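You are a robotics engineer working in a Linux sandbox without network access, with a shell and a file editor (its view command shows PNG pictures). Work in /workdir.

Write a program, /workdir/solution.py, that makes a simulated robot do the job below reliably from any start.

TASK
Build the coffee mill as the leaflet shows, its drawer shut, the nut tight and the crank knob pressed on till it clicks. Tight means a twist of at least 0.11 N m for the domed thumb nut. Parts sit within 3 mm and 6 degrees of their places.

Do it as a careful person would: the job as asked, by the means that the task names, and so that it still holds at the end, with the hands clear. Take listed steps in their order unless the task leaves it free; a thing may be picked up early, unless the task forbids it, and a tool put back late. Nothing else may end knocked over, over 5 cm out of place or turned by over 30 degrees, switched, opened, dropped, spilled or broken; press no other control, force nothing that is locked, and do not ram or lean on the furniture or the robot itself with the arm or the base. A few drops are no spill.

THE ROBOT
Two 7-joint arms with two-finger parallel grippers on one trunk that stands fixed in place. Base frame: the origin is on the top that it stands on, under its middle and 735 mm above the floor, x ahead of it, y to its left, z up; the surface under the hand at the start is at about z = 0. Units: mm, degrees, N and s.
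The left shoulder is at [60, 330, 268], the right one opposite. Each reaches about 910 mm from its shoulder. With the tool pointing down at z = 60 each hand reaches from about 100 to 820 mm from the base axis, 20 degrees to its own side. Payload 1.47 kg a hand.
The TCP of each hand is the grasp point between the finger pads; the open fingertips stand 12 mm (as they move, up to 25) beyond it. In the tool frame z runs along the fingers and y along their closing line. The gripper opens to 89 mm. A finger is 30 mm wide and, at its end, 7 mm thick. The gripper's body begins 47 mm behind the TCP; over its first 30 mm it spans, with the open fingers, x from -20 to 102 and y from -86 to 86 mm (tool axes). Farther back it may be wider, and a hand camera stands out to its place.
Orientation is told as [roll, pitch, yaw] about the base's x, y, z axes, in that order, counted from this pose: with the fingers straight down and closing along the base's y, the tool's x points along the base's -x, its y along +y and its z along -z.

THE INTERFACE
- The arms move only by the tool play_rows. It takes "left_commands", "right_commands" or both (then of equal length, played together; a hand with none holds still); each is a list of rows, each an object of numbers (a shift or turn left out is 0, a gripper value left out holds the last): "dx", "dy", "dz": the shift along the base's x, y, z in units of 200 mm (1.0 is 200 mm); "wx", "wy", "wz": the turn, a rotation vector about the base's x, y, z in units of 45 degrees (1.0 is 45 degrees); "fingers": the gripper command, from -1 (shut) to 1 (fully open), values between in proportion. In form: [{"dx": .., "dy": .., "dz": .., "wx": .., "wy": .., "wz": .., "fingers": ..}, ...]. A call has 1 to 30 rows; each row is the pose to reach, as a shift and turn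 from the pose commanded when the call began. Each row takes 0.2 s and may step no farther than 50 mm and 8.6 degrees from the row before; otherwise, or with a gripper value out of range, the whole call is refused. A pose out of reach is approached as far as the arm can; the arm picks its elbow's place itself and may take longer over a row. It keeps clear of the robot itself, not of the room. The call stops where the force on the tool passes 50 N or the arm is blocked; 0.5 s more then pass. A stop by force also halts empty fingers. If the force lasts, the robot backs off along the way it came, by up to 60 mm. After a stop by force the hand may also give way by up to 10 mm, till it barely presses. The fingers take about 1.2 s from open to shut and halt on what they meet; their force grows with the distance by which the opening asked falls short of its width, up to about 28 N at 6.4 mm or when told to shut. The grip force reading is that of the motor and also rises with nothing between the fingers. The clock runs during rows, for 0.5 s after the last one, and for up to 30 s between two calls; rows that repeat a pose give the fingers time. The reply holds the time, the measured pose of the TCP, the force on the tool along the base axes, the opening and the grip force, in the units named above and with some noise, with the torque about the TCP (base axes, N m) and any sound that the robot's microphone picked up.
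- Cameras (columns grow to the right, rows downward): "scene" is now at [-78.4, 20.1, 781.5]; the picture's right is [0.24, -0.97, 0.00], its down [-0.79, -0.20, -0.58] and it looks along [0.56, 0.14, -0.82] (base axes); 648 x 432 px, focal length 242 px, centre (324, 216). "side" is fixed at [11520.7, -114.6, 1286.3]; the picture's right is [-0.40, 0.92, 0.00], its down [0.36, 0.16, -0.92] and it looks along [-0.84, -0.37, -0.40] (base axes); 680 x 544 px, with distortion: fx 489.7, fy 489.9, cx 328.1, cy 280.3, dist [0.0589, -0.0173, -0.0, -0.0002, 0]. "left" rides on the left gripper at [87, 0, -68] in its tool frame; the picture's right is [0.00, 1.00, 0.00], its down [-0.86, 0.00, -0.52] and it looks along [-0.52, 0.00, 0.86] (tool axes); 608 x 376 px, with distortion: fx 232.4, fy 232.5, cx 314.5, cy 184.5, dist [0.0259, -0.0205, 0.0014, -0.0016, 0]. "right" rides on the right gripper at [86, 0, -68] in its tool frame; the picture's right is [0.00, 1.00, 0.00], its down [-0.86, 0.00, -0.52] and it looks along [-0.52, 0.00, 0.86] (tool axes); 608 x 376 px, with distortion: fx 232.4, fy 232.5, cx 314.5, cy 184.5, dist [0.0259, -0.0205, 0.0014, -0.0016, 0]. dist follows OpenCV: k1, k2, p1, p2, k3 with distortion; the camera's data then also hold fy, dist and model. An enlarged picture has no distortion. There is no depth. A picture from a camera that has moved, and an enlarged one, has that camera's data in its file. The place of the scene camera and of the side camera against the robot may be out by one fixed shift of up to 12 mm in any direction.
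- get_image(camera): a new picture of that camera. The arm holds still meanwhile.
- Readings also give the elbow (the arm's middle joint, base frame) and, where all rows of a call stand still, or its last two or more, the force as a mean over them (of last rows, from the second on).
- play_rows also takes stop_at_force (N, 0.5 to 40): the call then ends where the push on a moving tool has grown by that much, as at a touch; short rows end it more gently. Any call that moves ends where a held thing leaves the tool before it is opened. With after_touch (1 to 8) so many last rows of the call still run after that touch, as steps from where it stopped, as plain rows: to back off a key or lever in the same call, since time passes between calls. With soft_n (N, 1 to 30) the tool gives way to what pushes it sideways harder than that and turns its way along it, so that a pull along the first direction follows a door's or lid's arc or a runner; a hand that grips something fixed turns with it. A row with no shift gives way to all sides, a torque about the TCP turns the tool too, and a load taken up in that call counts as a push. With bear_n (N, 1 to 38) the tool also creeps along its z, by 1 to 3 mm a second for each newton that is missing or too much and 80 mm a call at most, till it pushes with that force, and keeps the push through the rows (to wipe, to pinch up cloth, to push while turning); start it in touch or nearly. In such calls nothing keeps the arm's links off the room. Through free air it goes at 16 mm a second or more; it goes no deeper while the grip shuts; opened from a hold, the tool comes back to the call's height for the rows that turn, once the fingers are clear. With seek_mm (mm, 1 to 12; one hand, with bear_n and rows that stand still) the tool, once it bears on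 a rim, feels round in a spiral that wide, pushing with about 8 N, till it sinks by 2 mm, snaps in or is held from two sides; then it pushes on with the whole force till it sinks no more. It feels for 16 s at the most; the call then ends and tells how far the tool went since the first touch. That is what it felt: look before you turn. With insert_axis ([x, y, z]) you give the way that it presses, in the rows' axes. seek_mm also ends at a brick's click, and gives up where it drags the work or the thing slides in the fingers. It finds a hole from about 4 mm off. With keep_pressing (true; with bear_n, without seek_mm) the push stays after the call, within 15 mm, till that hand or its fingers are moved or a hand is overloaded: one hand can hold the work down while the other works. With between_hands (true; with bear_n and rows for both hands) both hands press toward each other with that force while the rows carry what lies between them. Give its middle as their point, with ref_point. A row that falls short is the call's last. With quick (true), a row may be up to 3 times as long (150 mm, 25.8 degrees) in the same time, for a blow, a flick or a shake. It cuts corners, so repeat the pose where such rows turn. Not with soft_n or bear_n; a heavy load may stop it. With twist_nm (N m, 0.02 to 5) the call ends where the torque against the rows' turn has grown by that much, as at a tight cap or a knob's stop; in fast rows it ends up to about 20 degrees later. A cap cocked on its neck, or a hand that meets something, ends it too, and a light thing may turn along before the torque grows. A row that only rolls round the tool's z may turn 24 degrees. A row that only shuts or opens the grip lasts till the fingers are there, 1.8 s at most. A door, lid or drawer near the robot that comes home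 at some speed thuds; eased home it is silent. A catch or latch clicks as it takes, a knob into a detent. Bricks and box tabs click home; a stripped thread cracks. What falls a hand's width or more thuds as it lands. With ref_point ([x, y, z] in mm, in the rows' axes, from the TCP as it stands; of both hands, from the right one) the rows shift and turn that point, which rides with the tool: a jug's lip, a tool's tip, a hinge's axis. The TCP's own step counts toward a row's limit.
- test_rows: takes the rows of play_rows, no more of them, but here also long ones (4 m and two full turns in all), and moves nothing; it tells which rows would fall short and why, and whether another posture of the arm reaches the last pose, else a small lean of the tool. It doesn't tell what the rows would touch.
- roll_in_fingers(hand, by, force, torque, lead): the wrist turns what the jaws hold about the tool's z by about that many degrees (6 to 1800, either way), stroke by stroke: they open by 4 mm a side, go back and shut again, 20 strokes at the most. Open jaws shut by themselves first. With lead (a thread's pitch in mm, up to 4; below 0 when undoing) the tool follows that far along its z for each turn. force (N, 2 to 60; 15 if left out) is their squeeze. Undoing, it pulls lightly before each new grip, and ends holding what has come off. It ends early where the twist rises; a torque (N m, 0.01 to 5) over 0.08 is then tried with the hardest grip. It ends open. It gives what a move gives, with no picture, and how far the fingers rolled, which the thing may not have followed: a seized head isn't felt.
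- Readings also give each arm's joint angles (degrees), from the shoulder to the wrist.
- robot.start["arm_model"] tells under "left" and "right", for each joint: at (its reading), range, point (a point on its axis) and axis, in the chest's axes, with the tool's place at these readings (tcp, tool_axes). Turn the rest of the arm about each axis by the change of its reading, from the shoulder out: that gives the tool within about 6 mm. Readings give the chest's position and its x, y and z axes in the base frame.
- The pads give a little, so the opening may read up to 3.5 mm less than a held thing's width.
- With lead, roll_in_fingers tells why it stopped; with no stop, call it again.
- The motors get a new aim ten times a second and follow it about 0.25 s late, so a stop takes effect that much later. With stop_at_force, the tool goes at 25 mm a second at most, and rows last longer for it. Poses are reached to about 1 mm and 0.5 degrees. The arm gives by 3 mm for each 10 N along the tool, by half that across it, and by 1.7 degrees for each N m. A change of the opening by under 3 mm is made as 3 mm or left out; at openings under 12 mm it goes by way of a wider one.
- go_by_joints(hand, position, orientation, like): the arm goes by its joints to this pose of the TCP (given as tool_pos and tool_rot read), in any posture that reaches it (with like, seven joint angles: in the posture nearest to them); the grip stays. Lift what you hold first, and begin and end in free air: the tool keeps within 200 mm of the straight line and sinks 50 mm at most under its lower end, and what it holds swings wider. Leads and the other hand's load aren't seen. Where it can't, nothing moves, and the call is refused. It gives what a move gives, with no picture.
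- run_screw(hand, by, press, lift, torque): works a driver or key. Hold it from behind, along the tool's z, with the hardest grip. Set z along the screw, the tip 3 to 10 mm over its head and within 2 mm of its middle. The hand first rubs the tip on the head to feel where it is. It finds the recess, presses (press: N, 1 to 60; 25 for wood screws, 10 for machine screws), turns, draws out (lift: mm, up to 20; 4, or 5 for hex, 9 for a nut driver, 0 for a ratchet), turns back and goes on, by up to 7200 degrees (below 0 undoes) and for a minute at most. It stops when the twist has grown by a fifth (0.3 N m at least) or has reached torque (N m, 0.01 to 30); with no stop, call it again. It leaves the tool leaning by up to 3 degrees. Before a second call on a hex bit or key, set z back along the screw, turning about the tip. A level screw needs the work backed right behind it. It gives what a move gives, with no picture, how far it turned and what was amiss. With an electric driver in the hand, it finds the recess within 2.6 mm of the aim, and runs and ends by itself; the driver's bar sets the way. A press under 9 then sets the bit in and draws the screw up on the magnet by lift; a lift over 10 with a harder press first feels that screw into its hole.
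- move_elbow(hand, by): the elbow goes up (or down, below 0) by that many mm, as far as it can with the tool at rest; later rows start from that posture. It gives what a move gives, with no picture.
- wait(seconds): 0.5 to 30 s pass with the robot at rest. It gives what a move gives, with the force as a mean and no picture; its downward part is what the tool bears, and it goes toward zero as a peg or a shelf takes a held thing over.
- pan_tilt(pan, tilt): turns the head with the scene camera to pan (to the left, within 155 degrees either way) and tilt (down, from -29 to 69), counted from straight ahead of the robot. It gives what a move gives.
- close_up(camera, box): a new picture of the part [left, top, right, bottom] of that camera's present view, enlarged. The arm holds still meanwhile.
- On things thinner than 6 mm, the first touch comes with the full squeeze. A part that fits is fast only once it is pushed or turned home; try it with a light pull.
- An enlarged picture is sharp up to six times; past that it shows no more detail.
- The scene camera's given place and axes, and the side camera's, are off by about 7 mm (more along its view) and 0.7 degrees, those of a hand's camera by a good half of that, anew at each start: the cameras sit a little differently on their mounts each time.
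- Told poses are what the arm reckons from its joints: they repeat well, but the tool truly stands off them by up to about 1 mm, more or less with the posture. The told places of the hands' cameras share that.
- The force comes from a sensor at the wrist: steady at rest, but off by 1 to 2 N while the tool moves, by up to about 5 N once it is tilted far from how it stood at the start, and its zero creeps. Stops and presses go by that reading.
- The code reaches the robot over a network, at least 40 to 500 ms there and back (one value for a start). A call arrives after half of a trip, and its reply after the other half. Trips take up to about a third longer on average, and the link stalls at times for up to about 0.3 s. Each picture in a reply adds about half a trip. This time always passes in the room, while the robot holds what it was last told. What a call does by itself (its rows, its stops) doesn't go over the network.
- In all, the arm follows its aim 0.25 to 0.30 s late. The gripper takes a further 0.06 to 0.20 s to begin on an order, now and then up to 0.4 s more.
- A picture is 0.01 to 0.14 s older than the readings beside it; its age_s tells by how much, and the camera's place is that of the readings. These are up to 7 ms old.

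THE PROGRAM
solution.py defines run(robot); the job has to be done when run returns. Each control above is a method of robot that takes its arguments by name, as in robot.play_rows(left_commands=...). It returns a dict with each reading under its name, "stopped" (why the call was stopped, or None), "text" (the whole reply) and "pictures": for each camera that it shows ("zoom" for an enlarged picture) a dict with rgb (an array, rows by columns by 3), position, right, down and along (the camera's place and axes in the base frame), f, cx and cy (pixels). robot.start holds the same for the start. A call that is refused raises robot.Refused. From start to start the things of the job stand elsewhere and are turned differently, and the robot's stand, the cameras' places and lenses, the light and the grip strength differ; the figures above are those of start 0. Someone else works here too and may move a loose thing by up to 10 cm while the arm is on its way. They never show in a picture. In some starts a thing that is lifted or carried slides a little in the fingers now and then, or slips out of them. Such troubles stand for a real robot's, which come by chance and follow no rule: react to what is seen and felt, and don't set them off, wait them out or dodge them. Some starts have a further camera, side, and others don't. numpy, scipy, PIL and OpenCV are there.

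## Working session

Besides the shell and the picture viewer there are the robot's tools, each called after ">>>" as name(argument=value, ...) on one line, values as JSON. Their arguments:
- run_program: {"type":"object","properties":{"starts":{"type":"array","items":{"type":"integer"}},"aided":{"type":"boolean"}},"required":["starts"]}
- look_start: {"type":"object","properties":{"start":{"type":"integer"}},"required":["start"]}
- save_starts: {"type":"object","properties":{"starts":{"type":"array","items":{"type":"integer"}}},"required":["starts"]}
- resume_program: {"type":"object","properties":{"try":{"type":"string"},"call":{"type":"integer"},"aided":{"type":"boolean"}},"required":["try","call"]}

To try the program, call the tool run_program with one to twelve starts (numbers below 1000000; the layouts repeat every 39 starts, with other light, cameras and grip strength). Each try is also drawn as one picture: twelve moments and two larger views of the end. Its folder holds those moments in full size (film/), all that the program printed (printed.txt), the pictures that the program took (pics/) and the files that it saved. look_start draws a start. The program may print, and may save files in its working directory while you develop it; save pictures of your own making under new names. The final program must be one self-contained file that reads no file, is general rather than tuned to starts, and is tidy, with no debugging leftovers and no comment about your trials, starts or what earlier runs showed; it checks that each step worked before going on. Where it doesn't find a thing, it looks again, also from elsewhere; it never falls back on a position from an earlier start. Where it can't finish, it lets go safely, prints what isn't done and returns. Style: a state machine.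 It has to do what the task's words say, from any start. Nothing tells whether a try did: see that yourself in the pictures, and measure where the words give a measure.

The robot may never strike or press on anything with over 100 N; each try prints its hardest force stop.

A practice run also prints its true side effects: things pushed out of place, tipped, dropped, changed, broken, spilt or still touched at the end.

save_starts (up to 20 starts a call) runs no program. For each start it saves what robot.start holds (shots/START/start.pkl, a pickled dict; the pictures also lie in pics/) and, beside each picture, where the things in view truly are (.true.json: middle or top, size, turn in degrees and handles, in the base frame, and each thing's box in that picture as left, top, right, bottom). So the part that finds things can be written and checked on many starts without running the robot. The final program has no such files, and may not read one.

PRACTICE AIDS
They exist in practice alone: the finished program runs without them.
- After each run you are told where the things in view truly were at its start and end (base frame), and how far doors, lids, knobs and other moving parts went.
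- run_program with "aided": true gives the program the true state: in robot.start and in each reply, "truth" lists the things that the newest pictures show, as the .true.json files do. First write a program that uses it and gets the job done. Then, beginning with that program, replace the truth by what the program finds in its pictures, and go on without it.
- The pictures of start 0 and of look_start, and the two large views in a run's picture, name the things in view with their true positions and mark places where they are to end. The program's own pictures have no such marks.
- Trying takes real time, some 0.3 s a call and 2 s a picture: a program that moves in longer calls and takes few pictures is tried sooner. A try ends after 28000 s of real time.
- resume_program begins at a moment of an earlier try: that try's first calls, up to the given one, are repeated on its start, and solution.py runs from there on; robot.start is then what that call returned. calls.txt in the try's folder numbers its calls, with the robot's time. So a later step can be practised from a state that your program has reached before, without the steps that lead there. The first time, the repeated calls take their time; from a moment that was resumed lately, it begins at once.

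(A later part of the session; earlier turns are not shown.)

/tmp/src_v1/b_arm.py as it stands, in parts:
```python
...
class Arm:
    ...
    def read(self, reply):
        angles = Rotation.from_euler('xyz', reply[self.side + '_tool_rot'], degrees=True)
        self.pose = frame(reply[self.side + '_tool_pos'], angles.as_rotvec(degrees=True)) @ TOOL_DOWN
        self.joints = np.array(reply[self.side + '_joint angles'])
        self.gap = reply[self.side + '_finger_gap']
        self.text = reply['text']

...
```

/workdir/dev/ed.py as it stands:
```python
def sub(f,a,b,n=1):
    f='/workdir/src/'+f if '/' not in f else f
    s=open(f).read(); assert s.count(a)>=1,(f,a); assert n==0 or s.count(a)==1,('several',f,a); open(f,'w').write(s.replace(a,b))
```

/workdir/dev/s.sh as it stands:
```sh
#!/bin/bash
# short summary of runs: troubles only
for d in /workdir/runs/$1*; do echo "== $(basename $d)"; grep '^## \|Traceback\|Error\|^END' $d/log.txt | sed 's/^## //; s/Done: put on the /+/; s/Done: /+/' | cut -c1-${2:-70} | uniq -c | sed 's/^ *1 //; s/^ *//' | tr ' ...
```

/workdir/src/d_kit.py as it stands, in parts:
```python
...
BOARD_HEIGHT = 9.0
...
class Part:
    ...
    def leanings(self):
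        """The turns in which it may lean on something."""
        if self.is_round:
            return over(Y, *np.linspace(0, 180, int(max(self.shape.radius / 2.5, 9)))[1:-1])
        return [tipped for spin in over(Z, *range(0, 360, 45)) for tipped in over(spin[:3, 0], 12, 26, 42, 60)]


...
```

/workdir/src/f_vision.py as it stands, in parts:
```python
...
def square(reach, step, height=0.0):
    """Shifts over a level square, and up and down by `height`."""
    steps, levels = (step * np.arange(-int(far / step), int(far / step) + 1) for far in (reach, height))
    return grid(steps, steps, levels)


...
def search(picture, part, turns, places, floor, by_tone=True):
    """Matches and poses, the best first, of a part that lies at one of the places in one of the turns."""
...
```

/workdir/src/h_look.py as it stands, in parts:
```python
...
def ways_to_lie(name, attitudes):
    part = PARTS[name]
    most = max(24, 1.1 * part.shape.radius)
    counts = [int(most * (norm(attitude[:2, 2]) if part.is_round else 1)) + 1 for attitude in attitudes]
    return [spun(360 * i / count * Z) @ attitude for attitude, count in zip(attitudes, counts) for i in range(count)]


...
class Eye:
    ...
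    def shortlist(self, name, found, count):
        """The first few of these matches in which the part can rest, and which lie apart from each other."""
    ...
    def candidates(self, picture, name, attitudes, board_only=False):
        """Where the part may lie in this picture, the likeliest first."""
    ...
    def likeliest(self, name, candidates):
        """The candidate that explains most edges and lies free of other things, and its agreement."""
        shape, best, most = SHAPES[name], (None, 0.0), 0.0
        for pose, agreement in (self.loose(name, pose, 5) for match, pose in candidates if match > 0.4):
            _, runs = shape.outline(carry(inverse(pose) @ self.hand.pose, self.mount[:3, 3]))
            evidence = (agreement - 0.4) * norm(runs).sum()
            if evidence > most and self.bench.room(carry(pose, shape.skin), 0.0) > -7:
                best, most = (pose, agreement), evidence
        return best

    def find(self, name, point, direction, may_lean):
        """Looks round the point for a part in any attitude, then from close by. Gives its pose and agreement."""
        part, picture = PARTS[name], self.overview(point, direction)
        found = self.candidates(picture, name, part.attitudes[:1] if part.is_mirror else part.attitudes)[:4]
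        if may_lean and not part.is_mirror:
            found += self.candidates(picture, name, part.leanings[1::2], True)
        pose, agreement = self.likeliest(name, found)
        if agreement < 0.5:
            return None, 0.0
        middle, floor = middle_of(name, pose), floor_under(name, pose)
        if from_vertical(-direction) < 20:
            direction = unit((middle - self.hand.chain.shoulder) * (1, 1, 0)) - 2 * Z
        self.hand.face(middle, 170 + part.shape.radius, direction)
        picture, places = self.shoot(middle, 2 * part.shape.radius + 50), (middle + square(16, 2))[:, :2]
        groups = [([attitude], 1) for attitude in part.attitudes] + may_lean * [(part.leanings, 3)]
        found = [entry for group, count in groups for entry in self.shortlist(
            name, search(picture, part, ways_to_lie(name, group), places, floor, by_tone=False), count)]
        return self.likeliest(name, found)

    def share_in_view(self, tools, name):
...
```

View /tmp/a.png

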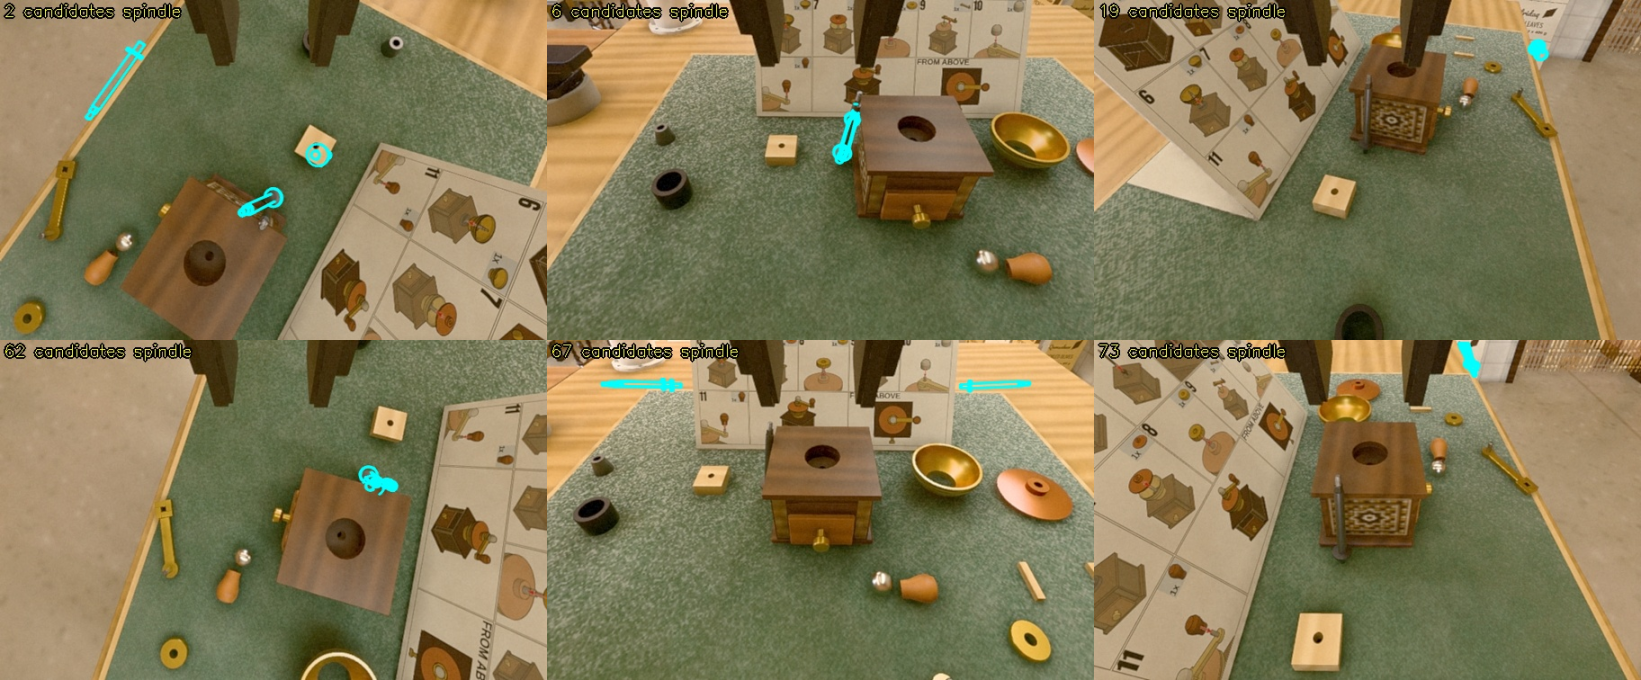

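```bash
cd /workdir && cat > /tmp/e.py <<'EOF'
exec(open('/workdir/dev/ed.py').read())
sub('h_look.py', """            found += self.candidates(picture, name, part.leanings[1::2], True)
""", """            turns, places = ways_to_lie(name, part.leanings), (point + square(150, 3))[:, :2]
            found += self.shortlist(name, search(picture, part, turns, places, BOARD_HEIGHT), 3)
""")
sub('h_look.py', "for match, pose in candidates if match > 0.4):", "for match, pose in candidates if match > 0.36):")
EOF
python3 /tmp/e.py && dev/build.sh && cat src/b_arm.py
```

```text
2235 solution.py


# ---------------------------------------------------------------- the arm

FULL_GAP = 89.0
CAMERA_IN_TOOL = np.array([[0, -0.8565, -0.5162, 86.7], [1, 0, 0, 0], [0, -0.5162, 0.8565, -68], [0, 0, 0, 1]])


def finger_reach(gap):
    """How far the fingertips stand beyond the TCP at this opening."""
    return np.sqrt(55 ** 2 - (gap / 2 - 9) ** 2) - 30.04


class Chain:
    """Kinematics of one arm, for many postures at once."""

    def __init__(self, model, chest):
        self.zero = np.array(model['at'])
        self.limits = np.array(model['range']).T
        self.points = np.array(model['point']) + chest
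        self.axes = unit(np.array(model['axis']))
        self.tool = frame(np.array(model['tcp']) + chest, Rotation.from_matrix(
            np.array(model['tool_axes']).T).as_rotvec(degrees=True))
        self.shoulder = self.points[0]

    def forward(self, joints):
        """Tool poses, and a point on and the direction of each joint's axis."""
        moved = np.tile(np.eye(4), (len(joints), 1, 1))
        points, axes = [], []
        for point, axis, angle in zip(self.points, self.axes, np.radians(joints - self.zero).T):
            points.append(moved[:, :3, :3] @ point + moved[:, :3, 3])
            axes.append(moved[:, :3, :3] @ axis)
            cross = np.cross(np.eye(3), axis)
            link = np.tile(np.eye(4), (len(joints), 1, 1))
            sin, cos = np.sin(angle)[:, None, None], np.cos(angle)[:, None, None]
            link[:, :3, :3] += sin * cross + (1 - cos) * (cross @ cross)
            link[:, :3, 3] = point - link[:, :3, :3] @ point
            moved = moved @ link
        return moved @ self.tool, np.stack(points, 1), np.stack(axes, 1)

    def solve(self, targets, joints, rounds=30):
        """Joint angles near the given ones, with the elbow's swing kept, and whether they reach the targets."""
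        joints = np.array(joints, float)
        for _ in range(rounds):
            tools, points, axes = self.forward(joints)
            miss = np.hstack([targets[:, :3, 3] - tools[:, :3, 3], 3.5 * turn_between(tools, targets)])
            if np.abs(miss).max() < 0.05:
                break
            rates = np.concatenate([np.cross(axes, tools[:, None, :3, 3] - points), 200 * axes], 2)
            rates[:, 2] = 0
            pull = np.linalg.solve(np.swapaxes(rates, 1, 2) @ rates + 30 * np.eye(6), miss[..., None])
            change = np.degrees(rates @ pull)[..., 0]
            joints += change * np.minimum(1, 25 / (np.abs(change).max(1, keepdims=True) + 1e-9))
            joints[:, :6] = np.clip(joints[:, :6], *self.limits[:, :6])
        return joints, np.abs(miss).max(1) < 0.5

    def upright(self, targets):
        """The postures with the elbow up and the wrist unflipped."""
        joints = np.tile([0.0, 10, 0, 100, 0, 70, 0], (len(targets), 1))
        wrist = targets[:, :3, 3] - 247 * targets[:, :3, 2] - self.shoulder
        joints[:, 0] = heading(wrist) * self.axes[0, 2]
        tools, _, axes = self.forward(joints)
        joints[:, 6] = (turn_between(tools, targets) * axes[:, 6]).sum(1)
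        joints, reached = self.solve(targets, joints)
        joints[:, 6] = wrapped(joints[:, 6])
        return joints, reached

    def slack(self, joints):
        """Degrees left to the nearest joint limit or to a stretched elbow or wrist."""
        to_limit = np.minimum(joints - self.limits[0], self.limits[1] - joints).min(1)
        return np.minimum(to_limit, np.minimum(joints[:, 3] - 22, joints[:, 5] - 10))


class Arm:
    """One arm, moved by absolute poses. `goal` follows the pose that was last commanded. `load` names the part that it
    holds, at `load_pose` in the tool frame and with the opening `load_gap`."""

    def __init__(self, robot, side):
        self.robot, self.side = robot, side
        self.load = self.load_pose = self.load_gap = None
        self.chain = Chain(robot.start['arm_model'][side], np.array(robot.start['chest position']))
        self.read(robot.start)
        self.goal = self.pose

    def read(self, reply):
        angles = Rotation.from_euler('xyz', reply[self.side + '_tool_rot'], degrees=True)
        self.pose = frame(reply[self.side + '_tool_pos'], angles.as_rotvec(degrees=True)) @ TOOL_DOWN
        self.joints = np.array(reply[self.side + '_joint angles'])
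        self.gap = reply[self.side + '_finger_gap']
        self.text = reply['text']

    def call(self, control, **arguments):
        try:
            reply = getattr(self.robot, control)(**arguments)
        except self.robot.Refused as refusal:
            raise Refused(f'{control} was refused: {refusal}')
        self.read(reply)
        stopped = reply['stopped'] or ''
        if self.load and self.gap < self.load_gap - 5:
            self.read(self.robot.wait(seconds=2))
        if self.load and ('left the tool' in stopped or self.gap < min(self.load_gap / 2, 2.5)):
            self.goal = self.pose
            raise Slipped(f'the {self.load} slipped out of the fingers')
        if self.load and abs(self.gap - self.load_gap) > 5:
            self.goal, self.load_gap = self.pose, self.gap
            raise Twisted(f'the {self.load} twisted in the fingers')
        return stopped

    def give_up_goal(self, reason):
        self.goal = self.pose
        raise Trouble(reason)

    def play(self, poses, gap=None, **options):
        """Runs through the poses; tells whether a touch or a twist ended that early."""
        for first in range(0, len(poses), 30):
            batch, rows = poses[first:first + 30], []
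            for pose in batch:
                values = np.r_[(pose[:3, 3] - self.goal[:3, 3]) / 200, turn_between(self.goal, pose) / 45]
                rows.append(dict(zip(('dx', 'dy', 'dz', 'wx', 'wy', 'wz'), values.tolist())))
                if gap is not None:
                    rows[-1]['fingers'] = float(np.clip(2 * gap / FULL_GAP - 1, -1, 1))
            stopped = self.call('play_rows', **{self.side + '_commands': rows}, **options)
            if 'as much as was asked' in stopped:
                way = [pose for ends in zip([self.goal] + batch, batch) for pose in line(*ends, 0.2, 0.2)]
                self.goal = min(way, key=self.distance_to)
                return True
            if 'left the tool' in stopped:
                self.goal = self.pose
                return self.move(poses[-1], gap=gap, **options)
            if stopped:
                self.give_up_goal(stopped)
            self.goal = batch[-1]
            if 'out of reach' in self.text and self.distance_to(self.goal) > 3:
                self.give_up_goal('a pose was out of reach')
        return False

    def distance_to(self, pose):
        return norm(pose[:3, 3] - self.pose[:3, 3]) + norm(turn_between(self.pose, pose))

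    def move(self, *targets, step=45.0, **options):
        poses = [pose for ends in zip((self.goal,) + targets, targets) for pose in line(*ends, step)]
        return self.play(poses, **options)

    def feel(self, target, force, step=4.0):
        """Goes toward the target; tells whether something was touched on the way."""
        return self.move(target, step=step, stop_at_force=force)

    def settle(self, target, swing=1.6):
        """Arrives with a fading shake, which frees the joints from their friction."""
        way = target[:3, 3] - self.chain.shoulder
        across = unit(np.cross(Z, way))
        shake = swing * (across + np.cross(across, Z) + 0.6 * Z)
        poses = [shifted(target, share * shake) for share in (1, -0.8, 0.55, -0.3, 0)]
        self.play(line(self.goal, poses[0]) + poses[1:])

    def grip(self, gap):
        self.play([self.goal], gap)

    def rest(self):
        self.call('wait', seconds=0.5)

    def roll(self, by, **options):
        """Turns what lies between the fingers, stroke by stroke."""
        self.call('roll_in_fingers', hand=self.side, by=by, **options)
        self.goal = self.pose

    def swing(self, target, joints):
        angles = Rotation.from_matrix((spun(0.01 * (X + Y)) @ target @ TOOL_DOWN)[:3, :3]).as_euler('xyz', degrees=True)
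        stopped = self.call('go_by_joints', hand=self.side, position=target[:3, 3].tolist(),
                            orientation=angles.tolist(), like=joints.tolist())
        if stopped or self.distance_to(target) > 5:
            self.give_up_goal(stopped or 'a pose was out of reach')
        self.goal = target
```

>>> resume_program(try="044_start418", call=133, aided=true)

```text
start 418: the program ran to its end; ended at 2058 s after 718 calls; force stops 0; side effects: none; picture: runs/047_start418/film.png
truly, at the start (base frame, mm): grounds drawer middle [430.0, -315.0, 34.0], turned -108.0 degrees; mill spindle middle [385.0, -108.0, 73.0], turned 0.0 degrees; cone burr middle [208.0, -82.0, 22.0], turned -88.0 degrees; ring burr middle [261.0, -177.0, 24.0], turned 0.0 degrees; bean hopper middle [715.0, -108.0, 31.0], turned 0.0 degrees; copper hopper lid middle [840.0, -125.0, 21.0], turned 121.0 degrees; setting ring middle [741.0, -305.0, 13.0], turned -37.0 degrees; mill crank middle [615.0, -359.0, 22.0], turned 26.0 degrees; domed thumb nut middle [609.0, -254.0, 19.0], turned 17.0 degrees; wooden crank knob middle [647.0, -262.0, 21.0], turned 87.0 degrees; coffee mill leaflet middle [545.0, 63.0, 142.0], turned 0.0 degrees; inlaid mill case middle [545.0, -152.0, 58.0], turned 0.0 degrees; coffee mill board middle [545.0, -108.0, 14.0], turned 0.0 degrees
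truly, at the end (base frame, mm): grounds drawer middle [545.0, -171.0, 44.0], turned 0.0 degrees; mill spindle middle [475.0, -123.0, 71.0], turned -18.0 degrees; cone burr middle [208.0, -82.0, 22.0], turned -88.0 degrees; ring burr middle [261.0, -177.0, 24.0], turned 0.0 degrees; bean hopper middle [715.0, -108.0, 31.0], turned 0.0 degrees; copper hopper lid middle [840.0, -125.0, 21.0], turned 121.0 degrees; setting ring middle [741.0, -305.0, 13.0], turned -37.0 degrees; mill crank middle [615.0, -359.0, 22.0], turned 26.0 degrees; domed thumb nut middle [609.0, -254.0, 19.0], turned 17.0 degrees; wooden crank knob middle [647.0, -262.0, 21.0], turned 87.0 degrees
Not done: set in the spindle; put on the cone burr
```

```bash
cd /workdir && grep -v '^    ' runs/047_start418/log.txt | grep -v 'loose spindle 0.[0-4]' | grep -v candidates | cut -c1-200 | head -70
```

```text
LOCATE spindle call 134 t0 real 1 cpu 1
  P11 loose spindle 0.50 [637.8 -388.5 12.0] y178.2 t94.4  | err [209.1 -266.9 -62.6] true y-18.0 t8 0.6s
  P16 loose spindle 0.55 [469.2 -119.2 21.0] y-102.6 t94.4  | err [4.3 49.0 -53.6] true y-18.0 t8 0.6s
  P27 loose spindle 0.54 [1049.0 -460.9 12.0] y166.0 t94.4  | err [619.0 -349.2 -62.6] true y-18.0 t8 0.6s
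  P28 loose spindle 0.52 [1063.6 -465.0 12.0] y-32.4 t94.4  | err [549.5 -317.1 -62.6] true y-18.0 t8 0.6s
  P37 loose spindle 0.50 [322.4 -23.3 21.0] y-41.6 t94.4  | err [-187.3 130.4 -53.6] true y-18.0 t8 0.7s
  P39 loose spindle 0.56 [383.1 -62.4 73.2] y-28.2 t128.1  | err [-122.9 80.0 -26.4] true y-18.0 t8 1.1s
  P53 loose spindle 0.58 [470.7 -118.8 21.0] y-114.0 t94.4  | err [14.5 46.6 -53.6] true y-18.0 t8 0.7s
## LOCATE: the spindle was not found
RECOVER spindle call 300 t581 real 504 cpu 177
CHOOSE spindle call 300 t581 real 504 cpu 177
PLAN spindle call 300 t581 real 504 cpu 177
LOCATE spindle call 300 t581 real 504 cpu 177
  P75 loose spindle 0.66 [469.1 -122.3 24.4] y-2.9 t7.8  | err [0.4 0.4 -0.5] true y-18.0 t8 1.2s
  P79 loose spindle 0.51 [385.6 -389.0 12.0] y178.0 t94.4  | err [-43.1 -267.5 -62.6] true y-18.0 t8 0.6s
  P81 loose spindle 0.75 [469.2 -121.4 22.8] y-6.9 t7.7  | err [0.5 1.1 -2.1] true y-18.0 t8 1.2s
  P123 loose spindle 0.57 [470.9 -119.1 21.0] y-114.0 t94.4  | err [14.8 46.3 -53.6] true y-18.0 t8 0.6s
## LOCATE: the spindle was not found
RECOVER spindle call 480 t1028 real 1251 cpu 486
CHOOSE spindle call 480 t1028 real 1251 cpu 486
PLAN spindle call 480 t1028 real 1251 cpu 486
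LOCATE spindle call 480 t1028 real 1251 cpu 486
  P157 loose spindle 0.63 [469.3 -122.5 24.7] y-3.7 t7.8  | err [0.6 0.2 -0.2] true y-18.0 t8 1.2s
  P162 loose spindle 0.78 [468.8 -121.1 22.5] y-6.8 t7.8  | err [0.1 1.4 -2.5] true y-18.0 t8 1.2s
  P180 loose spindle 0.51 [1072.4 -400.8 12.0] y141.9 t94.4  | err [633.9 -306.3 -62.6] true y-18.0 t8 0.6s
  P188 loose spindle 0.57 [455.4 -108.3 21.0] y-27.8 t94.4  | err [-60.6 36.4 -53.6] true y-18.0 t8 1.1s
  P207 loose spindle 0.52 [471.2 -119.1 21.0] y-113.9 t94.4  | err [15.0 46.3 -53.6] true y-18.0 t8 0.6s
## LOCATE: the spindle was not found
RECOVER spindle call 667 t1514 real 2005 cpu 802
CHOOSE spindle call 667 t1514 real 2005 cpu 802
PLAN spindle call 667 t1514 real 2005 cpu 802
LOCATE spindle call 667 t1514 real 2005 cpu 802
  P242 loose spindle 0.64 [469.2 -122.5 25.5] y-5.2 t7.8  | err [0.5 0.2 0.5] true y-18.0 t8 1.2s
  P249 loose spindle 0.78 [468.9 -121.2 22.2] y-7.1 t7.8  | err [0.2 1.3 -2.7] true y-18.0 t8 1.2s
  P252 loose spindle 0.51 [636.7 -389.2 12.0] y178.2 t94.4  | err [208.0 -267.6 -62.6] true y-18.0 t8 0.7s
  P271 loose spindle 0.53 [1097.8 -433.9 12.0] y153.4 t94.4  | err [664.3 -331.6 -62.6] true y-18.0 t8 0.7s
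  P273 loose spindle 0.52 [1071.0 -400.1 12.0] y142.0 t94.4  | err [632.5 -305.7 -62.6] true y-18.0 t8 0.6s
  P291 loose spindle 0.55 [470.8 -118.5 21.0] y-113.8 t94.4  | err [14.5 47.0 -53.6] true y-18.0 t8 0.7s
## LOCATE: the spindle was not found
FINISH spindle call 850 t2009 real 2763 cpu 1126
## Not done: set in the spindle; put on the cone burr
END t2058 real 2766 cpu 1126
```

```bash
cd /workdir && grep -n 'P7[0-9] \|P8[0-9] ' runs/047_start418/log.txt | cut -c1-200; cat src/e_plan.py
```

```text
87:  P70 loose spindle 0.25 [793.4 -391.6 12.0] y178.3 t94.4  | err [364.8 -270.0 -62.6] true y-18.0 t8 0.6s
88:  P71 loose spindle 0.25 [911.0 -391.7 12.0] y0.7 t94.4  | err [389.6 -269.3 -62.6] true y-18.0 t8 0.6s
89:  P72 loose spindle 0.34 [899.1 -384.4 21.0] y0.2 t94.4  | err [377.7 -261.5 -53.6] true y-18.0 t8 0.6s
90:  P73 loose spindle 0.24 [824.8 -392.0 12.0] y179.6 t94.4  | err [396.2 -269.4 -62.6] true y-18.0 t8 0.6s
97:  P74 candidates spindle 0.35 [536 -155 170] t0 0.34 [626 -138 17] t94 0.33 [458 -399 8] t94 0.33 [734 -399 8] t94 true [475.0, -123.0, 71.0] 8
98:  P75 loose spindle 0.66 [469.1 -122.3 24.4] y-2.9 t7.8  | err [0.4 0.4 -0.5] true y-18.0 t8 1.2s
99:  P76 loose spindle 0.41 [482.2 -110.7 24.2] y-71.9 t7.0  | err [7.3 6.6 -0.7] true y-18.0 t8 1.1s
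102:  P78 candidates spindle 0.37 [437 -393 8] t94 0.36 [455 -390 17] t94 0.35 [521 -402 8] t94 0.34 [749 -402 8] t94 true [475.0, -123.0, 71.0] 8
103:  P79 loose spindle 0.51 [385.6 -389.0 12.0] y178.0 t94.4  | err [-43.1 -267.5 -62.6] true y-18.0 t8 0.6s
104:  P80 loose spindle 0.31 [403.4 -385.5 21.0] y178.2 t94.4  | err [-25.3 -264.0 -53.6] true y-18.0 t8 0.6s
105:  P81 loose spindle 0.75 [469.2 -121.4 22.8] y-6.9 t7.7  | err [0.5 1.1 -2.1] true y-18.0 t8 1.2s
106:  P82 loose spindle 0.37 [515.7 -126.4 21.0] y-1.5 t94.4  | err [-5.7 -2.2 -53.6] true y-18.0 t8 1.1s
107:  P83 loose spindle 0.39 [469.5 -86.6 25.7] y-72.8 t22.6  | err [0.7 19.6 -2.4] true y-18.0 t8 1.1s
110:  P85 candidates spindle 0.37 [704 -393 8] t94 0.37 [737 -387 17] t94 0.36 [719 -390 17] t94 0.36 [716 -402 8] t94 true [475.0, -123.0, 71.0] 8
111:  P86 loose spindle 0.38 [657.9 -389.2 12.0] y178.5 t94.4  | err [229.3 -267.4 -62.6] true y-18.0 t8 0.7s
112:  P87 loose spindle 0.28 [694.9 -387.8 21.0] y178.2 t94.4  | err [266.2 -266.3 -53.6] true y-18.0 t8 0.6s
113:  P88 loose spindle 0.30 [669.0 -385.8 21.0] y178.6 t94.4  | err [240.3 -264.0 -53.6] true y-18.0 t8 0.6s
115:  P89 candidates spindle 0.38 [-22 -9 8] t94 0.37 [242 -393 8] t94 0.37 [-37 -12 8] t94 0.37 [242 -390 17] t94 true [475.0, -123.0, 71.0] 8


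# ---------------------------------------------------------------- free ways

AMPLE_ROOM = 45.0
STAND_OFF = 65.0


def tightness(room, least, penalty):
    return np.where(room > least, np.maximum(10 - room, 0) ** 2 / 8, penalty)


class Bench(dict):
    """The poses of the things that are known to stand on the table, by name."""

    def room(self, centres, radii, names=None):
        """The distance from each set of balls to the nearest of the named things, or of all."""
        radii = np.broadcast_to(radii, centres.shape[:-1])
        room = np.full(radii.shape, AMPLE_ROOM)
        for name in self.keys() if names is None else self.keys() & set(names):
            shape, local = SHAPES[name], carry(inverse(self[name]), centres)
            near = box_distance(local - shape.middle, shape.half) - radii < room
            room[near] = np.minimum(room[near], shape.distance(local[near]) - radii[near])
        return room.min(-1)

    def sight(self, eyes, point, names=None):
        """How far the lines from the eyes to the point pass from the things."""
        return self.room(eyes[:, None] + np.linspace(0, 0.88, 30)[:, None] * (point - eyes)[:, None], 0.0, names)


def cheapest_way(cost, start, end):
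    """The cells of the cheapest way across a grid, after the first; none if it is barred."""
    cell = np.arange(cost.size).reshape(cost.shape)
    pairs = ((cell[:-1], cell[1:], 1.0), (cell[:, :-1], cell[:, 1:], 0.8),
             (cell[:-1, :-1], cell[1:, 1:], 1.3), (cell[:-1, 1:], cell[1:, :-1], 1.3))
    first, second = (np.concatenate([pair[i].ravel() for pair in pairs]) for i in (0, 1))
    lengths = np.concatenate([np.full(pair[0].size, pair[2]) for pair in pairs])
    graph = sparse.csr_matrix((lengths * (cost.flat[first] + cost.flat[second]), (first, second)), (cost.size,) * 2)
    total, before = sparse.csgraph.dijkstra(graph, False, cell[end], return_predecessors=True)
    way = [cell[start]]
    while np.isfinite(total[way[-1]]) and way[-1] != cell[end]:
        way.append(before[way[-1]])
    return way[1:]


class Hand(Arm):
    """An arm that finds its way among the things."""

    def __init__(self, robot, side, bench):
        super().__init__(robot, side)
        self.bench = bench

    def hand_room(self, poses, gaps, names=None):
        return self.bench.room(*hand_balls(poses, gaps), names)

    def arm_room(self, joints, reached):
        _, points, axes = self.chain.forward(joints)
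        elbow, wrist, flange = points[:, 3], points[:, 4], points[:, 6]
        forearm = axes[:, 4] * ((elbow - wrist) * axes[:, 4]).sum(1, keepdims=True)
        centres = [wrist + share * forearm for share in np.linspace(0, 1, 8)]
        centres += [elbow, flange, flange + 60 * axes[:, 6]]
        room = self.bench.room(np.stack(centres, 1), 58.0)
        return np.where(reached & (self.chain.slack(joints) > 4), room, -np.inf)

    def strain(self, poses):
        """What it costs the arm to reach each pose; infinite where it cannot."""
        joints, reached = self.chain.upright(poses)
        room, slack = self.arm_room(joints, reached), self.chain.slack(joints)
        cost = np.maximum(25 - slack, 0) ** 2 / 20 + np.maximum(30 - room, 0) / 3 + np.abs(joints[:, 6]) / 60
        return np.where(room > 5, cost, np.inf)

    def toll(self, joints, reached=True):
        """What passing each posture costs. A load is kept low and over the board, where a fall does least harm."""
        poses = self.chain.forward(joints)[0]
        room = np.minimum(self.hand_room(poses, self.gap), self.arm_room(joints, reached))
        wanted, risk = 40, 0
        if self.load:
            room = np.minimum(room, self.bench.room(carry(poses @ self.load_pose, SHAPES[self.load].skin), 3.0))
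            beyond = box_distance(carry(inverse(self.bench['board']), poses[:, :3, 3])[:, :2], BOARD_HALF - 60)
            wanted, risk = 22, poses[:, 2, 3] / 40 * (1 + np.maximum(beyond, 0) / 20)
        return np.where(room > 0, 1 + risk + np.maximum(wanted - room, 0) ** 2 / 4, np.inf)

    def route(self, origin, target):
        """The postures along a free way to the target, found among all heights over the direct swing."""
        (first, last), _ = self.chain.upright(np.array([origin, target]))
        fine = self.chain.forward(np.linspace(first, last, 21))[0]
        shift, turn = norm(np.diff(fine[:, :2, 3], axis=0)).max(), norm(turn_between(fine[:-1], fine[1:])).max()
        count = 20 * max(shift / 28, turn / 7.5)
        swing = np.linspace(first, last, int(count) + 2)
        ends = origin[2, 3], target[2, 3]
        levels = np.union1d(np.arange(min(ends), max(*ends, 440) + 1, 20), ends)
        poses = np.repeat(self.chain.forward(swing)[0], len(levels), 0)
        poses[:, 2, 3] = np.tile(levels, len(swing))
        joints, reached = self.chain.solve(poses, np.repeat(swing, len(levels), 0))
        toll = self.toll(joints, reached).reshape(len(swing), -1)
        start, end = (0, np.searchsorted(levels, ends[0])), (-1, np.searchsorted(levels, ends[1]))
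        toll[start] = toll[end] = 1
        return joints[cheapest_way(toll, start, end)]

    def follow(self, way, target):
        """Goes along the way in as few joint moves as are no worse than it."""
        tolls = self.toll(way)
        while len(way):
            for count in range(len(way), 0, -1):
                short = self.toll(np.linspace(self.joints, way[count - 1], 2 * count + 1)[2:])
                if short.max() <= 1.3 * tolls[:count].max() + 2 and short.mean() <= 1.15 * tolls[:count].mean() + 1:
                    break
            poses = list(self.chain.forward(way[:count])[0])
            if count == len(way):
                poses[-1] = target
            if self.distance_to(poses[-1]) < 60:
                self.move(poses[-1], step=25)
            else:
                try:
                    self.swing(poses[-1], way[count - 1])
                except Refused:
                    self.move(*poses)
            way, tolls = way[count:], tolls[count:]

    def travel(self, *choices):
        """Goes to the first of the poses to which there is a free way; if it is hemmed in, it first steps aside."""
        steps = [-self.goal[:3, 2]] + [spin[:3, 0] + 0.2 * Z for spin in over(Z, *range(0, 360, 45))]
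        lanes = [np.array(line(self.goal, shifted(self.goal, 80 * step), 10)) for step in steps]
        tolls = np.array([self.toll(*self.chain.upright(lane)).sum() for lane in lanes])
        for lane in [[]] + [list(lanes[i]) for i in np.argsort(tolls)[:3] if np.isfinite(tolls[i])]:
            for target in choices:
                way = self.route([self.goal, *lane][-1], target)
                if len(way):
                    self.play(lane)
                    return self.follow(way, target)
        raise Trouble('no free way was found')

    def face(self, point, distance, direction):
        """Goes to where the camera sees the point from that far, looking along the direction as nearly as it can."""
        poses = np.array([pointing_down(yaw, tilt) for yaw in range(0, 360, 15) for tilt in range(-50, 91, 10)])
        in_tool = CAMERA_IN_TOOL[:3, 3] + distance * np.array([-np.sin(0.3), 0, np.cos(0.3)])
        poses[:, :3, 3] = point - poses[:, :3, :3] @ in_tool
        eyes = (poses @ CAMERA_IN_TOOL)[:, :3, 3]
        cost = 60 * norm(unit(point - eyes) - unit(np.array(direction, float))) + 3 * self.strain(poses)
        cost += 3 * np.maximum(12 - self.bench.sight(eyes, point, ['easel']), 0)
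        cost[self.hand_room(poses, self.gap) < 25] = np.inf
        self.travel(*(poses[i] for i in np.argsort(cost)[:8] if np.isfinite(cost[i])))

    def choose(self, poses, gaps, names=None, costs=0.0):
        """The pose that is easiest to reach and keeps the hand clear of the named things, also at the stand-off."""
        costs = costs + self.strain(poses) + self.strain(poses @ frame(-STAND_OFF * Z)) / 2
        for back in (0, STAND_OFF / 2, STAND_OFF):
            costs += tightness(self.hand_room(poses @ frame(-back * Z), gaps, names), 1.0, np.inf)
        if not np.isfinite(costs).any():
            raise Trouble('there is no room for the hand')
        return poses[costs.argmin()]

    def lifted(self, pose):
        """The lowest tool pose straight above this one where the load is as clear of things as the hand allows."""
        poses = np.array([shifted(pose, height * Z) for height in range(20, 160, 10)])
        room = self.bench.room(carry(poses @ self.load_pose, SHAPES[self.load].skin), 0.0)
        is_free = np.cumprod((self.hand_room(poses, self.gap) > 1) & (room > -3))
        return poses[np.argmax(np.where(is_free, np.minimum(room, 8), -np.inf))]

    def park(self):
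        """Goes up and out to its own side, where it hides nothing."""
        outward = np.sign(self.chain.shoulder[1])
        pose = placed(pointing_down(180 + 20 * outward), self.chain.shoulder + (300, 110 * outward, 150))
        if 'case' in self.bench:
            self.travel(pose)
        else:
            self.move(placed(self.goal, np.r_[self.goal[:2, 3], max(self.goal[2, 3], 400)]))
            self.swing(pose, self.chain.upright(pose[None])[0][0])
```

```bash
cd /workdir && cat > /tmp/e.py <<'EOF'
exec(open('/workdir/dev/ed.py').read())
sub('h_look.py', """            name, search(picture, part, ways_to_lie(name, group), places, floor, by_tone=False), count)]
        return self.likeliest(name, found)
""", """            name, search(picture, part, ways_to_lie(name, group), places, floor, by_tone=False), count)]
        return self.likeliest(name, [(agreement, pose)] + found)
""")
EOF
python3 /tmp/e.py && dev/build.sh && cat src/g_grasp.py
```

```text
2235 solution.py


# ---------------------------------------------------------------- grasps

FINE_SPINS = np.array(over(Z, *np.arange(0, 360, 7.5)))
SPINS = FINE_SPINS[::2]
BLOCKED = 100.0
MOST_TILT = 97.0


@dataclass
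class Grasps:
    """Tool poses in a part's frame, each with the part's width there, the opening on the way in, and a cost."""
    poses: np.ndarray
    widths: np.ndarray
    openings: np.ndarray
    costs: np.ndarray

    def __getitem__(self, chosen):
        return Grasps(self.poses[chosen], self.widths[chosen], self.openings[chosen], self.costs[chosen])


def slanted_holds(shape):
    """Holds for a small round part that lies on its side, at a slant to its axis or along it."""
    for roll in (-70, -20, 20, 70, 90):
        across = spun(roll * X)[:3, 1]
        extent = (shape.corners - shape.middle) @ across
        at = shape.middle + across * (extent.max() + extent.min()) / 2
        yield Hold(at, np.ptp(extent), 7, roll=roll, cost=20, is_firm=False)


@cache
def grasps(name, firmly):
    """All the ways to take the part in which the hand touches it with the pads only."""
    part, found = PARTS[name], []
    holds = part.holds + (list(slanted_holds(part.shape)) if name in ('cone', 'ring burr', 'knob') else [])
    for held in (held for held in holds if held.is_firm or not firmly):
        tilts = [tilt for tilt in range(-180, 180, 10) if held.tilts[0] <= abs(tilt) <= held.tilts[1]]
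        for tilt, offset, shallower, spare in itertools.product(tilts, held.offsets, held.shortfalls, (20, 10)):
            depth = held.depth - shallower
            if depth >= 2:
                pose = held.pose @ spun(tilt * Y) @ frame((offset, 0, depth - finger_reach(held.width)))
                cost = held.cost + (offset / 5) ** 2 + 1.5 * shallower + 0.4 * (20 - spare)
                found.append((pose, held.width, min(held.width + spare, FULL_GAP - 1), cost))
    found, alone = Grasps(*map(np.array, zip(*found))), Bench({name: np.eye(4)})
    for error in ((2, 0, 0), (-2, 0, 0), (2.5, 0, -4), (-2.5, 0, -4)):
        found = found[alone.room(*hand_balls(found.poses @ frame(error), found.widths + 5)) > -0.5]
    for back in (0, 15, 30):
        found = found[alone.room(*hand_balls(found.poses @ frame(-back * Z), found.openings)) > 1]
    return found


@dataclass
class Plan:
    """`hand` takes `name` at `origin`, with the tool at `grasp` in the part's frame, and lets it go at `place`, on
    the mill or aside."""
    hand: Hand
    name: str
    origin: np.ndarray
    grasp: np.ndarray
    width: float
    opening: float
    place: np.ndarray
    lift: float
    blockers: list
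    is_final: bool
    setbacks: int = 0


class Planner:
    """Finds a grasp that suits both where a part lies and where it is to go. It shuns the tool poses in `failed`."""

    def __init__(self, hand, built):
        self.hand, self.bench, self.built = hand, hand.bench, built
        self.failed = []

    def loose(self, name):
        return [other for other in PARTS if other in self.bench and other != name and other not in self.built]

    def access_room(self, tools, held, names):
        """The hand's clearance as it comes in open and shuts, or opens and leaves."""
        stages = [(tools, held.widths)] + [(tools @ frame(-back * Z), held.openings) for back in (0, 15, 35, STAND_OFF)]
        return np.min([self.hand.hand_room(poses, gaps, names) for poses, gaps in stages], 0)

    def access_cost(self, name, tools, held):
        slant = from_vertical(tools[:, :3, :3] @ (CAMERA_IN_TOOL[:3, 3] - 20 * Z))
        cost = held.costs + (from_vertical(-tools[:, :3, 2]) / 22) ** 2 + (np.maximum(slant - 45, 0) / 8) ** 2
        for tool in self.failed:
            cosines = np.abs([tools[:, :3, axis] @ tool[:3, axis] for axis in (1, 2)])
            closing, slope = np.degrees(np.arccos(cosines.clip(0, 1)))
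            cost += 30 * (norm(tools[:, :3, 3] - tool[:3, 3]) + closing + 0.4 * slope < 25)
        cost[from_vertical(-tools[:, :3, 2]) > MOST_TILT] = np.inf
        fixed = self.bench.keys() - {name, *GROUND, *self.loose(name)}
        checks = [lambda i: np.where(self.hand.hand_room(tools[i], held.widths[i], GROUND) > 1, 0, np.inf),
                  lambda i: np.where(self.hand.hand_room(tools[i], held.openings[i], GROUND) > 1, 0, np.inf),
                  lambda i: tightness(self.access_room(tools[i], held[i], fixed), 1.0, np.inf),
                  lambda i: self.hand.strain(tools[i]),
                  lambda i: self.hand.strain(tools[i] @ frame(-STAND_OFF * Z)) / 2,
                  lambda i: tightness(self.access_room(tools[i], held[i], self.loose(name)), 2.0, BLOCKED)]
        for check in checks:
            alive = np.isfinite(cost)
            if alive.any():
                cost[alive] += check(alive)
        return cost

    def picks(self, name, firmly):
        """The grasps that the arm can make where the part lies, and the best turn of each round the part's axis."""
        found, pose = grasps(name, firmly), self.bench[name]
        spins = FINE_SPINS if PARTS[name].is_round else SPINS[:1]
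        tools = pose @ spins @ found.poses[:, None]
        steep = (tools[..., 2, 2] < -0.45) & (np.abs(tools[..., 2, 1]) < (0.25 if PARTS[name].is_round else 0.6))
        cost = np.full(steep.shape, np.inf)
        cost[steep] = self.access_cost(name, tools[steep], found[np.nonzero(steep)[0]])
        alive = np.isfinite(cost)
        if alive.any():
            eyes = (tools[alive] @ frame(-STAND_OFF * Z) @ CAMERA_IN_TOOL)[:, :3, 3]
            sight = self.bench.sight(eyes, carry(pose, SHAPES[name].middle), self.bench.keys() - {name, *GROUND})
            cost[alive] += 2 * np.maximum(10 - sight, 0)
        best = [i for i in np.argsort(cost.min(1)) if alive[i].any()][:150]
        return Grasps(found.poses, found.widths, found.openings, cost.min(1))[best], spins[cost.argmin(1)][best]

    def plan(self, name, places, lifts, costs, is_final):
        """The cheapest plan that ends at one of the places, or None."""
        found, spins = self.picks(name, is_final)
        best, least = None, np.inf
        for first in range(0, len(spins), 10):
            if found.costs[first] < least:
                some, where = grid(np.arange(first, min(first + 10, len(spins))), np.arange(len(places))).T
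                total = self.access_cost(name, places[where] @ found.poses[some], found[some]) + costs[where]
                if total.min() < least:
                    best, least = (some[total.argmin()], where[total.argmin()]), total.min()
        if best is None:
            return None
        held, spin, place = found[[best[0]]], spins[best[0]], places[best[1]]
        tools = np.array([self.bench[name] @ spin, place]) @ held.poses[0]
        blockers = [other for other in self.loose(name)
                    if self.access_room(tools, held, [other]).min() < 2 or self.lies_on(other, name)]
        return Plan(self.hand, name, self.bench[name], spin @ held.poses[0], held.widths[0], held.openings[0],
                    place @ inverse(spin), lifts[best[1]], blockers, is_final)

    def cut_off(self):
        """The loose parts that the arm could hardly reach past the finished mill."""
        self.bench['finished mill'] = self.bench['case']
        far = [name for name in self.loose('spindle')
               if norm((middle_of(name, self.bench[name]) - self.hand.chain.shoulder)[:2]) > 740]
        names = [name for name in far if not (self.picks(name, False)[0].costs % BLOCKED < 60).any()]
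        del self.bench['finished mill']
        return names

    def lies_on(self, upper, name):
        skin = carry(self.bench[name], SHAPES[name].skin)
        return self.bench.room(skin + 6 * Z, 0.0, [upper]) < min(self.bench.room(skin, 0.0, [upper]), 0) - 1.5

    def drawer_lane(self):
        seat = PARTS['drawer'].seat
        lane = grid(np.linspace(-24, 24, 5), np.arange(-seat.arrive - 30, -10, 12), [10])
        return carry(self.bench['case'] @ seat.pose, lane)

    def to_mill(self, name, home):
        """The plan to bring the part to its home, or to as near as it may be let go."""
        seat, spins = PARTS[name].seat, SPINS if PARTS[name].is_round else SPINS[:1]
        lifts = np.arange(seat.let_go[0], seat.let_go[1] + 1, 7)
        places = np.array([home @ frame(lift * seat.back) @ spin for spin in spins for lift in lifts])
        lifts = np.tile(lifts, len(spins))
        plan = self.plan(name, places, lifts, seat.lift_cost * (lifts - lifts[0]), True)
        if plan and name == 'drawer':
            lane = self.drawer_lane()
            plan.blockers += [other for other in self.loose(name) if self.bench.room(lane, 20.0, [other]) < 0]
        if plan and name == 'spindle':
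            plan.blockers += self.cut_off()
        return plan

    def free_spots(self, name):
        """Spots on the board with room all round the part, within easy reach and near to where it is."""
        shape = SHAPES[name]
        spots = carry(self.bench['board'], grid(np.arange(-320, 321, 20), np.arange(-220, 21, 20), [10]))
        room = np.min([SHAPES[other].distance(carry(inverse(self.bench[other]), spots))
                       for other in self.bench.keys() - set(GROUND)], 0) - norm(shape.half[:2])
        if 'drawer' not in self.built:
            room = np.minimum(room, norm(spots[:, None] - self.drawer_lane()).min(1) - norm(shape.half[:2]) - 15)
        cost = 4 * np.maximum(45 - room, 0) + np.abs(norm((spots - self.hand.chain.shoulder)[:, :2]) - 470) / 2
        cost += norm(spots - self.bench.get(name, self.hand.pose)[:3, 3]) / 3
        return spots[np.argsort(cost)[:2]]

    def places_aside(self, name):
        """Free poses on the board, and what they cost: the usual attitude least."""
        part = PARTS[name]
        places = [resting(part.shape, spin @ attitude, spot, BOARD_HEIGHT)
                  for spot in self.free_spots(name) for attitude in part.attitudes for spin in SPINS[::2]]
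        return np.array(places), np.array([0.5 * norm(turn_between(part.attitudes[0], attitude))
                                           for _ in range(2) for attitude in part.attitudes for _ in SPINS[::2]])

    def aside(self, name):
        places, costs = self.places_aside(name)
        return self.plan(name, places, np.zeros(len(places)), costs, False)
```

>>> resume_program(try="044_start418", call=133, aided=true)

```text
start 418: the program ran to its end; ended at 1248 s after 410 calls; force stops 0; side effects: none; picture: runs/048_start418/film.png
truly, at the start (base frame, mm): grounds drawer middle [430.0, -315.0, 34.0], turned -108.0 degrees; mill spindle middle [385.0, -108.0, 73.0], turned 0.0 degrees; cone burr middle [208.0, -82.0, 22.0], turned -88.0 degrees; ring burr middle [261.0, -177.0, 24.0], turned 0.0 degrees; bean hopper middle [715.0, -108.0, 31.0], turned 0.0 degrees; copper hopper lid middle [840.0, -125.0, 21.0], turned 121.0 degrees; setting ring middle [741.0, -305.0, 13.0], turned -37.0 degrees; mill crank middle [615.0, -359.0, 22.0], turned 26.0 degrees; domed thumb nut middle [609.0, -254.0, 19.0], turned 17.0 degrees; wooden crank knob middle [647.0, -262.0, 21.0], turned 87.0 degrees; coffee mill leaflet middle [545.0, 63.0, 142.0], turned 0.0 degrees; inlaid mill case middle [545.0, -152.0, 58.0], turned 0.0 degrees; coffee mill board middle [545.0, -108.0, 14.0], turned 0.0 degrees
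truly, at the end (base frame, mm): grounds drawer middle [545.0, -171.0, 44.0], turned 0.0 degrees; mill spindle middle [545.0, -153.0, 133.0], turned 53.0 degrees; cone burr middle [545.0, -153.0, 103.0], turned 21.0 degrees; ring burr middle [261.0, -177.0, 24.0], turned 0.0 degrees; bean hopper middle [715.0, -108.0, 31.0], turned 0.0 degrees; copper hopper lid middle [840.0, -125.0, 21.0], turned 121.0 degrees; setting ring middle [741.0, -305.0, 13.0], turned -37.0 degrees; mill crank middle [615.0, -359.0, 22.0], turned 26.0 degrees; domed thumb nut middle [609.0, -254.0, 19.0], turned 17.0 degrees; wooden crank knob middle [647.0, -262.0, 21.0], turned 87.0 degrees
The coffee mill is built.
```

>>> resume_program(try="044_start412", call=139, aided=true)

```text
start 412: the program ran to its end; ended at 687 s after 277 calls; force stops 1, the hardest at 50 N; side effects: none; picture: runs/049_start412/film.png
truly, at the start (base frame, mm): grounds drawer middle [707.0, 344.0, 34.0], turned 144.0 degrees; mill spindle middle [715.0, 108.0, 73.0], turned -180.0 degrees; cone burr middle [809.0, 63.0, 22.0], turned 146.0 degrees; ring burr middle [723.0, 162.0, 24.0], turned 124.0 degrees; bean hopper middle [416.0, 111.0, 31.0], turned -132.0 degrees; copper hopper lid middle [265.0, 40.0, 21.0], turned -63.0 degrees; setting ring middle [215.0, 295.0, 13.0], turned -3.0 degrees; mill crank middle [232.0, 311.0, 22.0], turned -44.0 degrees; domed thumb nut middle [455.0, 337.0, 19.0], turned 65.0 degrees; wooden crank knob middle [577.0, 310.0, 21.0], turned 28.0 degrees; coffee mill leaflet middle [555.0, -63.0, 142.0], turned -180.0 degrees; inlaid mill case middle [555.0, 152.0, 58.0], turned -180.0 degrees; coffee mill board middle [555.0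, 108.0, 14.0], turned -180.0 degrees
truly, at the end (base frame, mm): grounds drawer middle [555.0, 171.0, 44.0], turned 180.0 degrees; mill spindle middle [555.0, 152.0, 133.0], turned 180.0 degrees; cone burr middle [555.0, 152.0, 103.0], turned 135.0 degrees; ring burr middle [795.0, 119.0, 24.0], turned 114.0 degrees; bean hopper middle [416.0, 111.0, 31.0], turned -132.0 degrees; copper hopper lid middle [265.0, 40.0, 21.0], turned -63.0 degrees; setting ring middle [215.0, 295.0, 13.0], turned -3.0 degrees; mill crank middle [232.0, 311.0, 22.0], turned -44.0 degrees; domed thumb nut middle [455.0, 337.0, 19.0], turned 65.0 degrees; wooden crank knob middle [456.0, 267.0, 21.0], turned -95.0 degrees
The coffee mill is built.
```

>>> resume_program(try="045_start421", call=34, aided=true)

```text
start 421: the program ran to its end; ended at 513 s after 205 calls; force stops 0; side effects: none; picture: runs/050_start421/film.png
truly, at the start (base frame, mm): grounds drawer middle [274.0, -237.0, 34.0], turned -46.0 degrees; mill spindle middle [385.0, -108.0, 73.0], turned 0.0 degrees; cone burr middle [251.0, -117.0, 22.0], turned 85.0 degrees; ring burr middle [526.0, -303.0, 24.0], turned -125.0 degrees; bean hopper middle [715.0, -108.0, 31.0], turned 0.0 degrees; copper hopper lid middle [839.0, -116.0, 21.0], turned 101.0 degrees; setting ring middle [394.0, -274.0, 13.0], turned 71.0 degrees; mill crank middle [636.0, -198.0, 22.0], turned 93.0 degrees; domed thumb nut middle [775.0, -324.0, 19.0], turned -152.0 degrees; wooden crank knob middle [657.0, -295.0, 21.0], turned 47.0 degrees; coffee mill leaflet middle [545.0, 63.0, 142.0], turned 0.0 degrees; inlaid mill case middle [545.0, -152.0, 58.0], turned 0.0 degrees; coffee mill board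 middle [545.0, -108.0, 14.0], turned 0.0 degrees
truly, at the end (base frame, mm): grounds drawer middle [546.0, -171.0, 44.0], turned 0.0 degrees; mill spindle middle [545.0, -153.0, 133.0], turned -23.0 degrees; cone burr middle [545.0, -153.0, 103.0], turned 130.0 degrees; ring burr middle [464.0, -287.0, 24.0], turned -126.0 degrees; bean hopper middle [715.0, -108.0, 31.0], turned 0.0 degrees; copper hopper lid middle [839.0, -116.0, 21.0], turned 101.0 degrees; setting ring middle [394.0, -274.0, 13.0], turned 71.0 degrees; mill crank middle [636.0, -198.0, 22.0], turned 93.0 degrees; domed thumb nut middle [775.0, -324.0, 19.0], turned -152.0 degrees; wooden crank knob middle [657.0, -295.0, 21.0], turned 47.0 degrees
The coffee mill is built.
```

```bash
cd /workdir && grep -n -i 'force on\|passed\|blocked\|50 N\|## ' runs/049_start412/log.txt | cut -c1-300; echo; dev/s.sh 050; grep -c '^SHUT' runs/050_start421/log.txt
```

```text
37:## PICK: the fingers met something on their way in
62:## PICK: the fingers met something on their way in
88:## PICK: the fingers met something on their way in
115:## PICK: the fingers met something on their way in
145:## PICK: the cone slipped out of the fingers
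171:    357 l play13f t595 [800.4 62.7 55.1] [-0 30 -165] F [0.1 0.7 0.8] g 45.2 stopped in row 12 (left hand): the force on the tool passed its limit at 50 N (the readings are from after the stop); the commanded pose is now the measured one
172:## PICK: stopped in row 12 (left hand): the force on the tool passed its limit at 50 N (the readings are from after the stop); the commanded pose is now the measured one
224:## Done: put on the cone burr
228:## The coffee mill is built.

== 050_start421
+put in the drawer|+shut the drawer|+set in the spindle|+cone burr|The coffee mill is built.|END t513 real 735 cpu 181|
2
```

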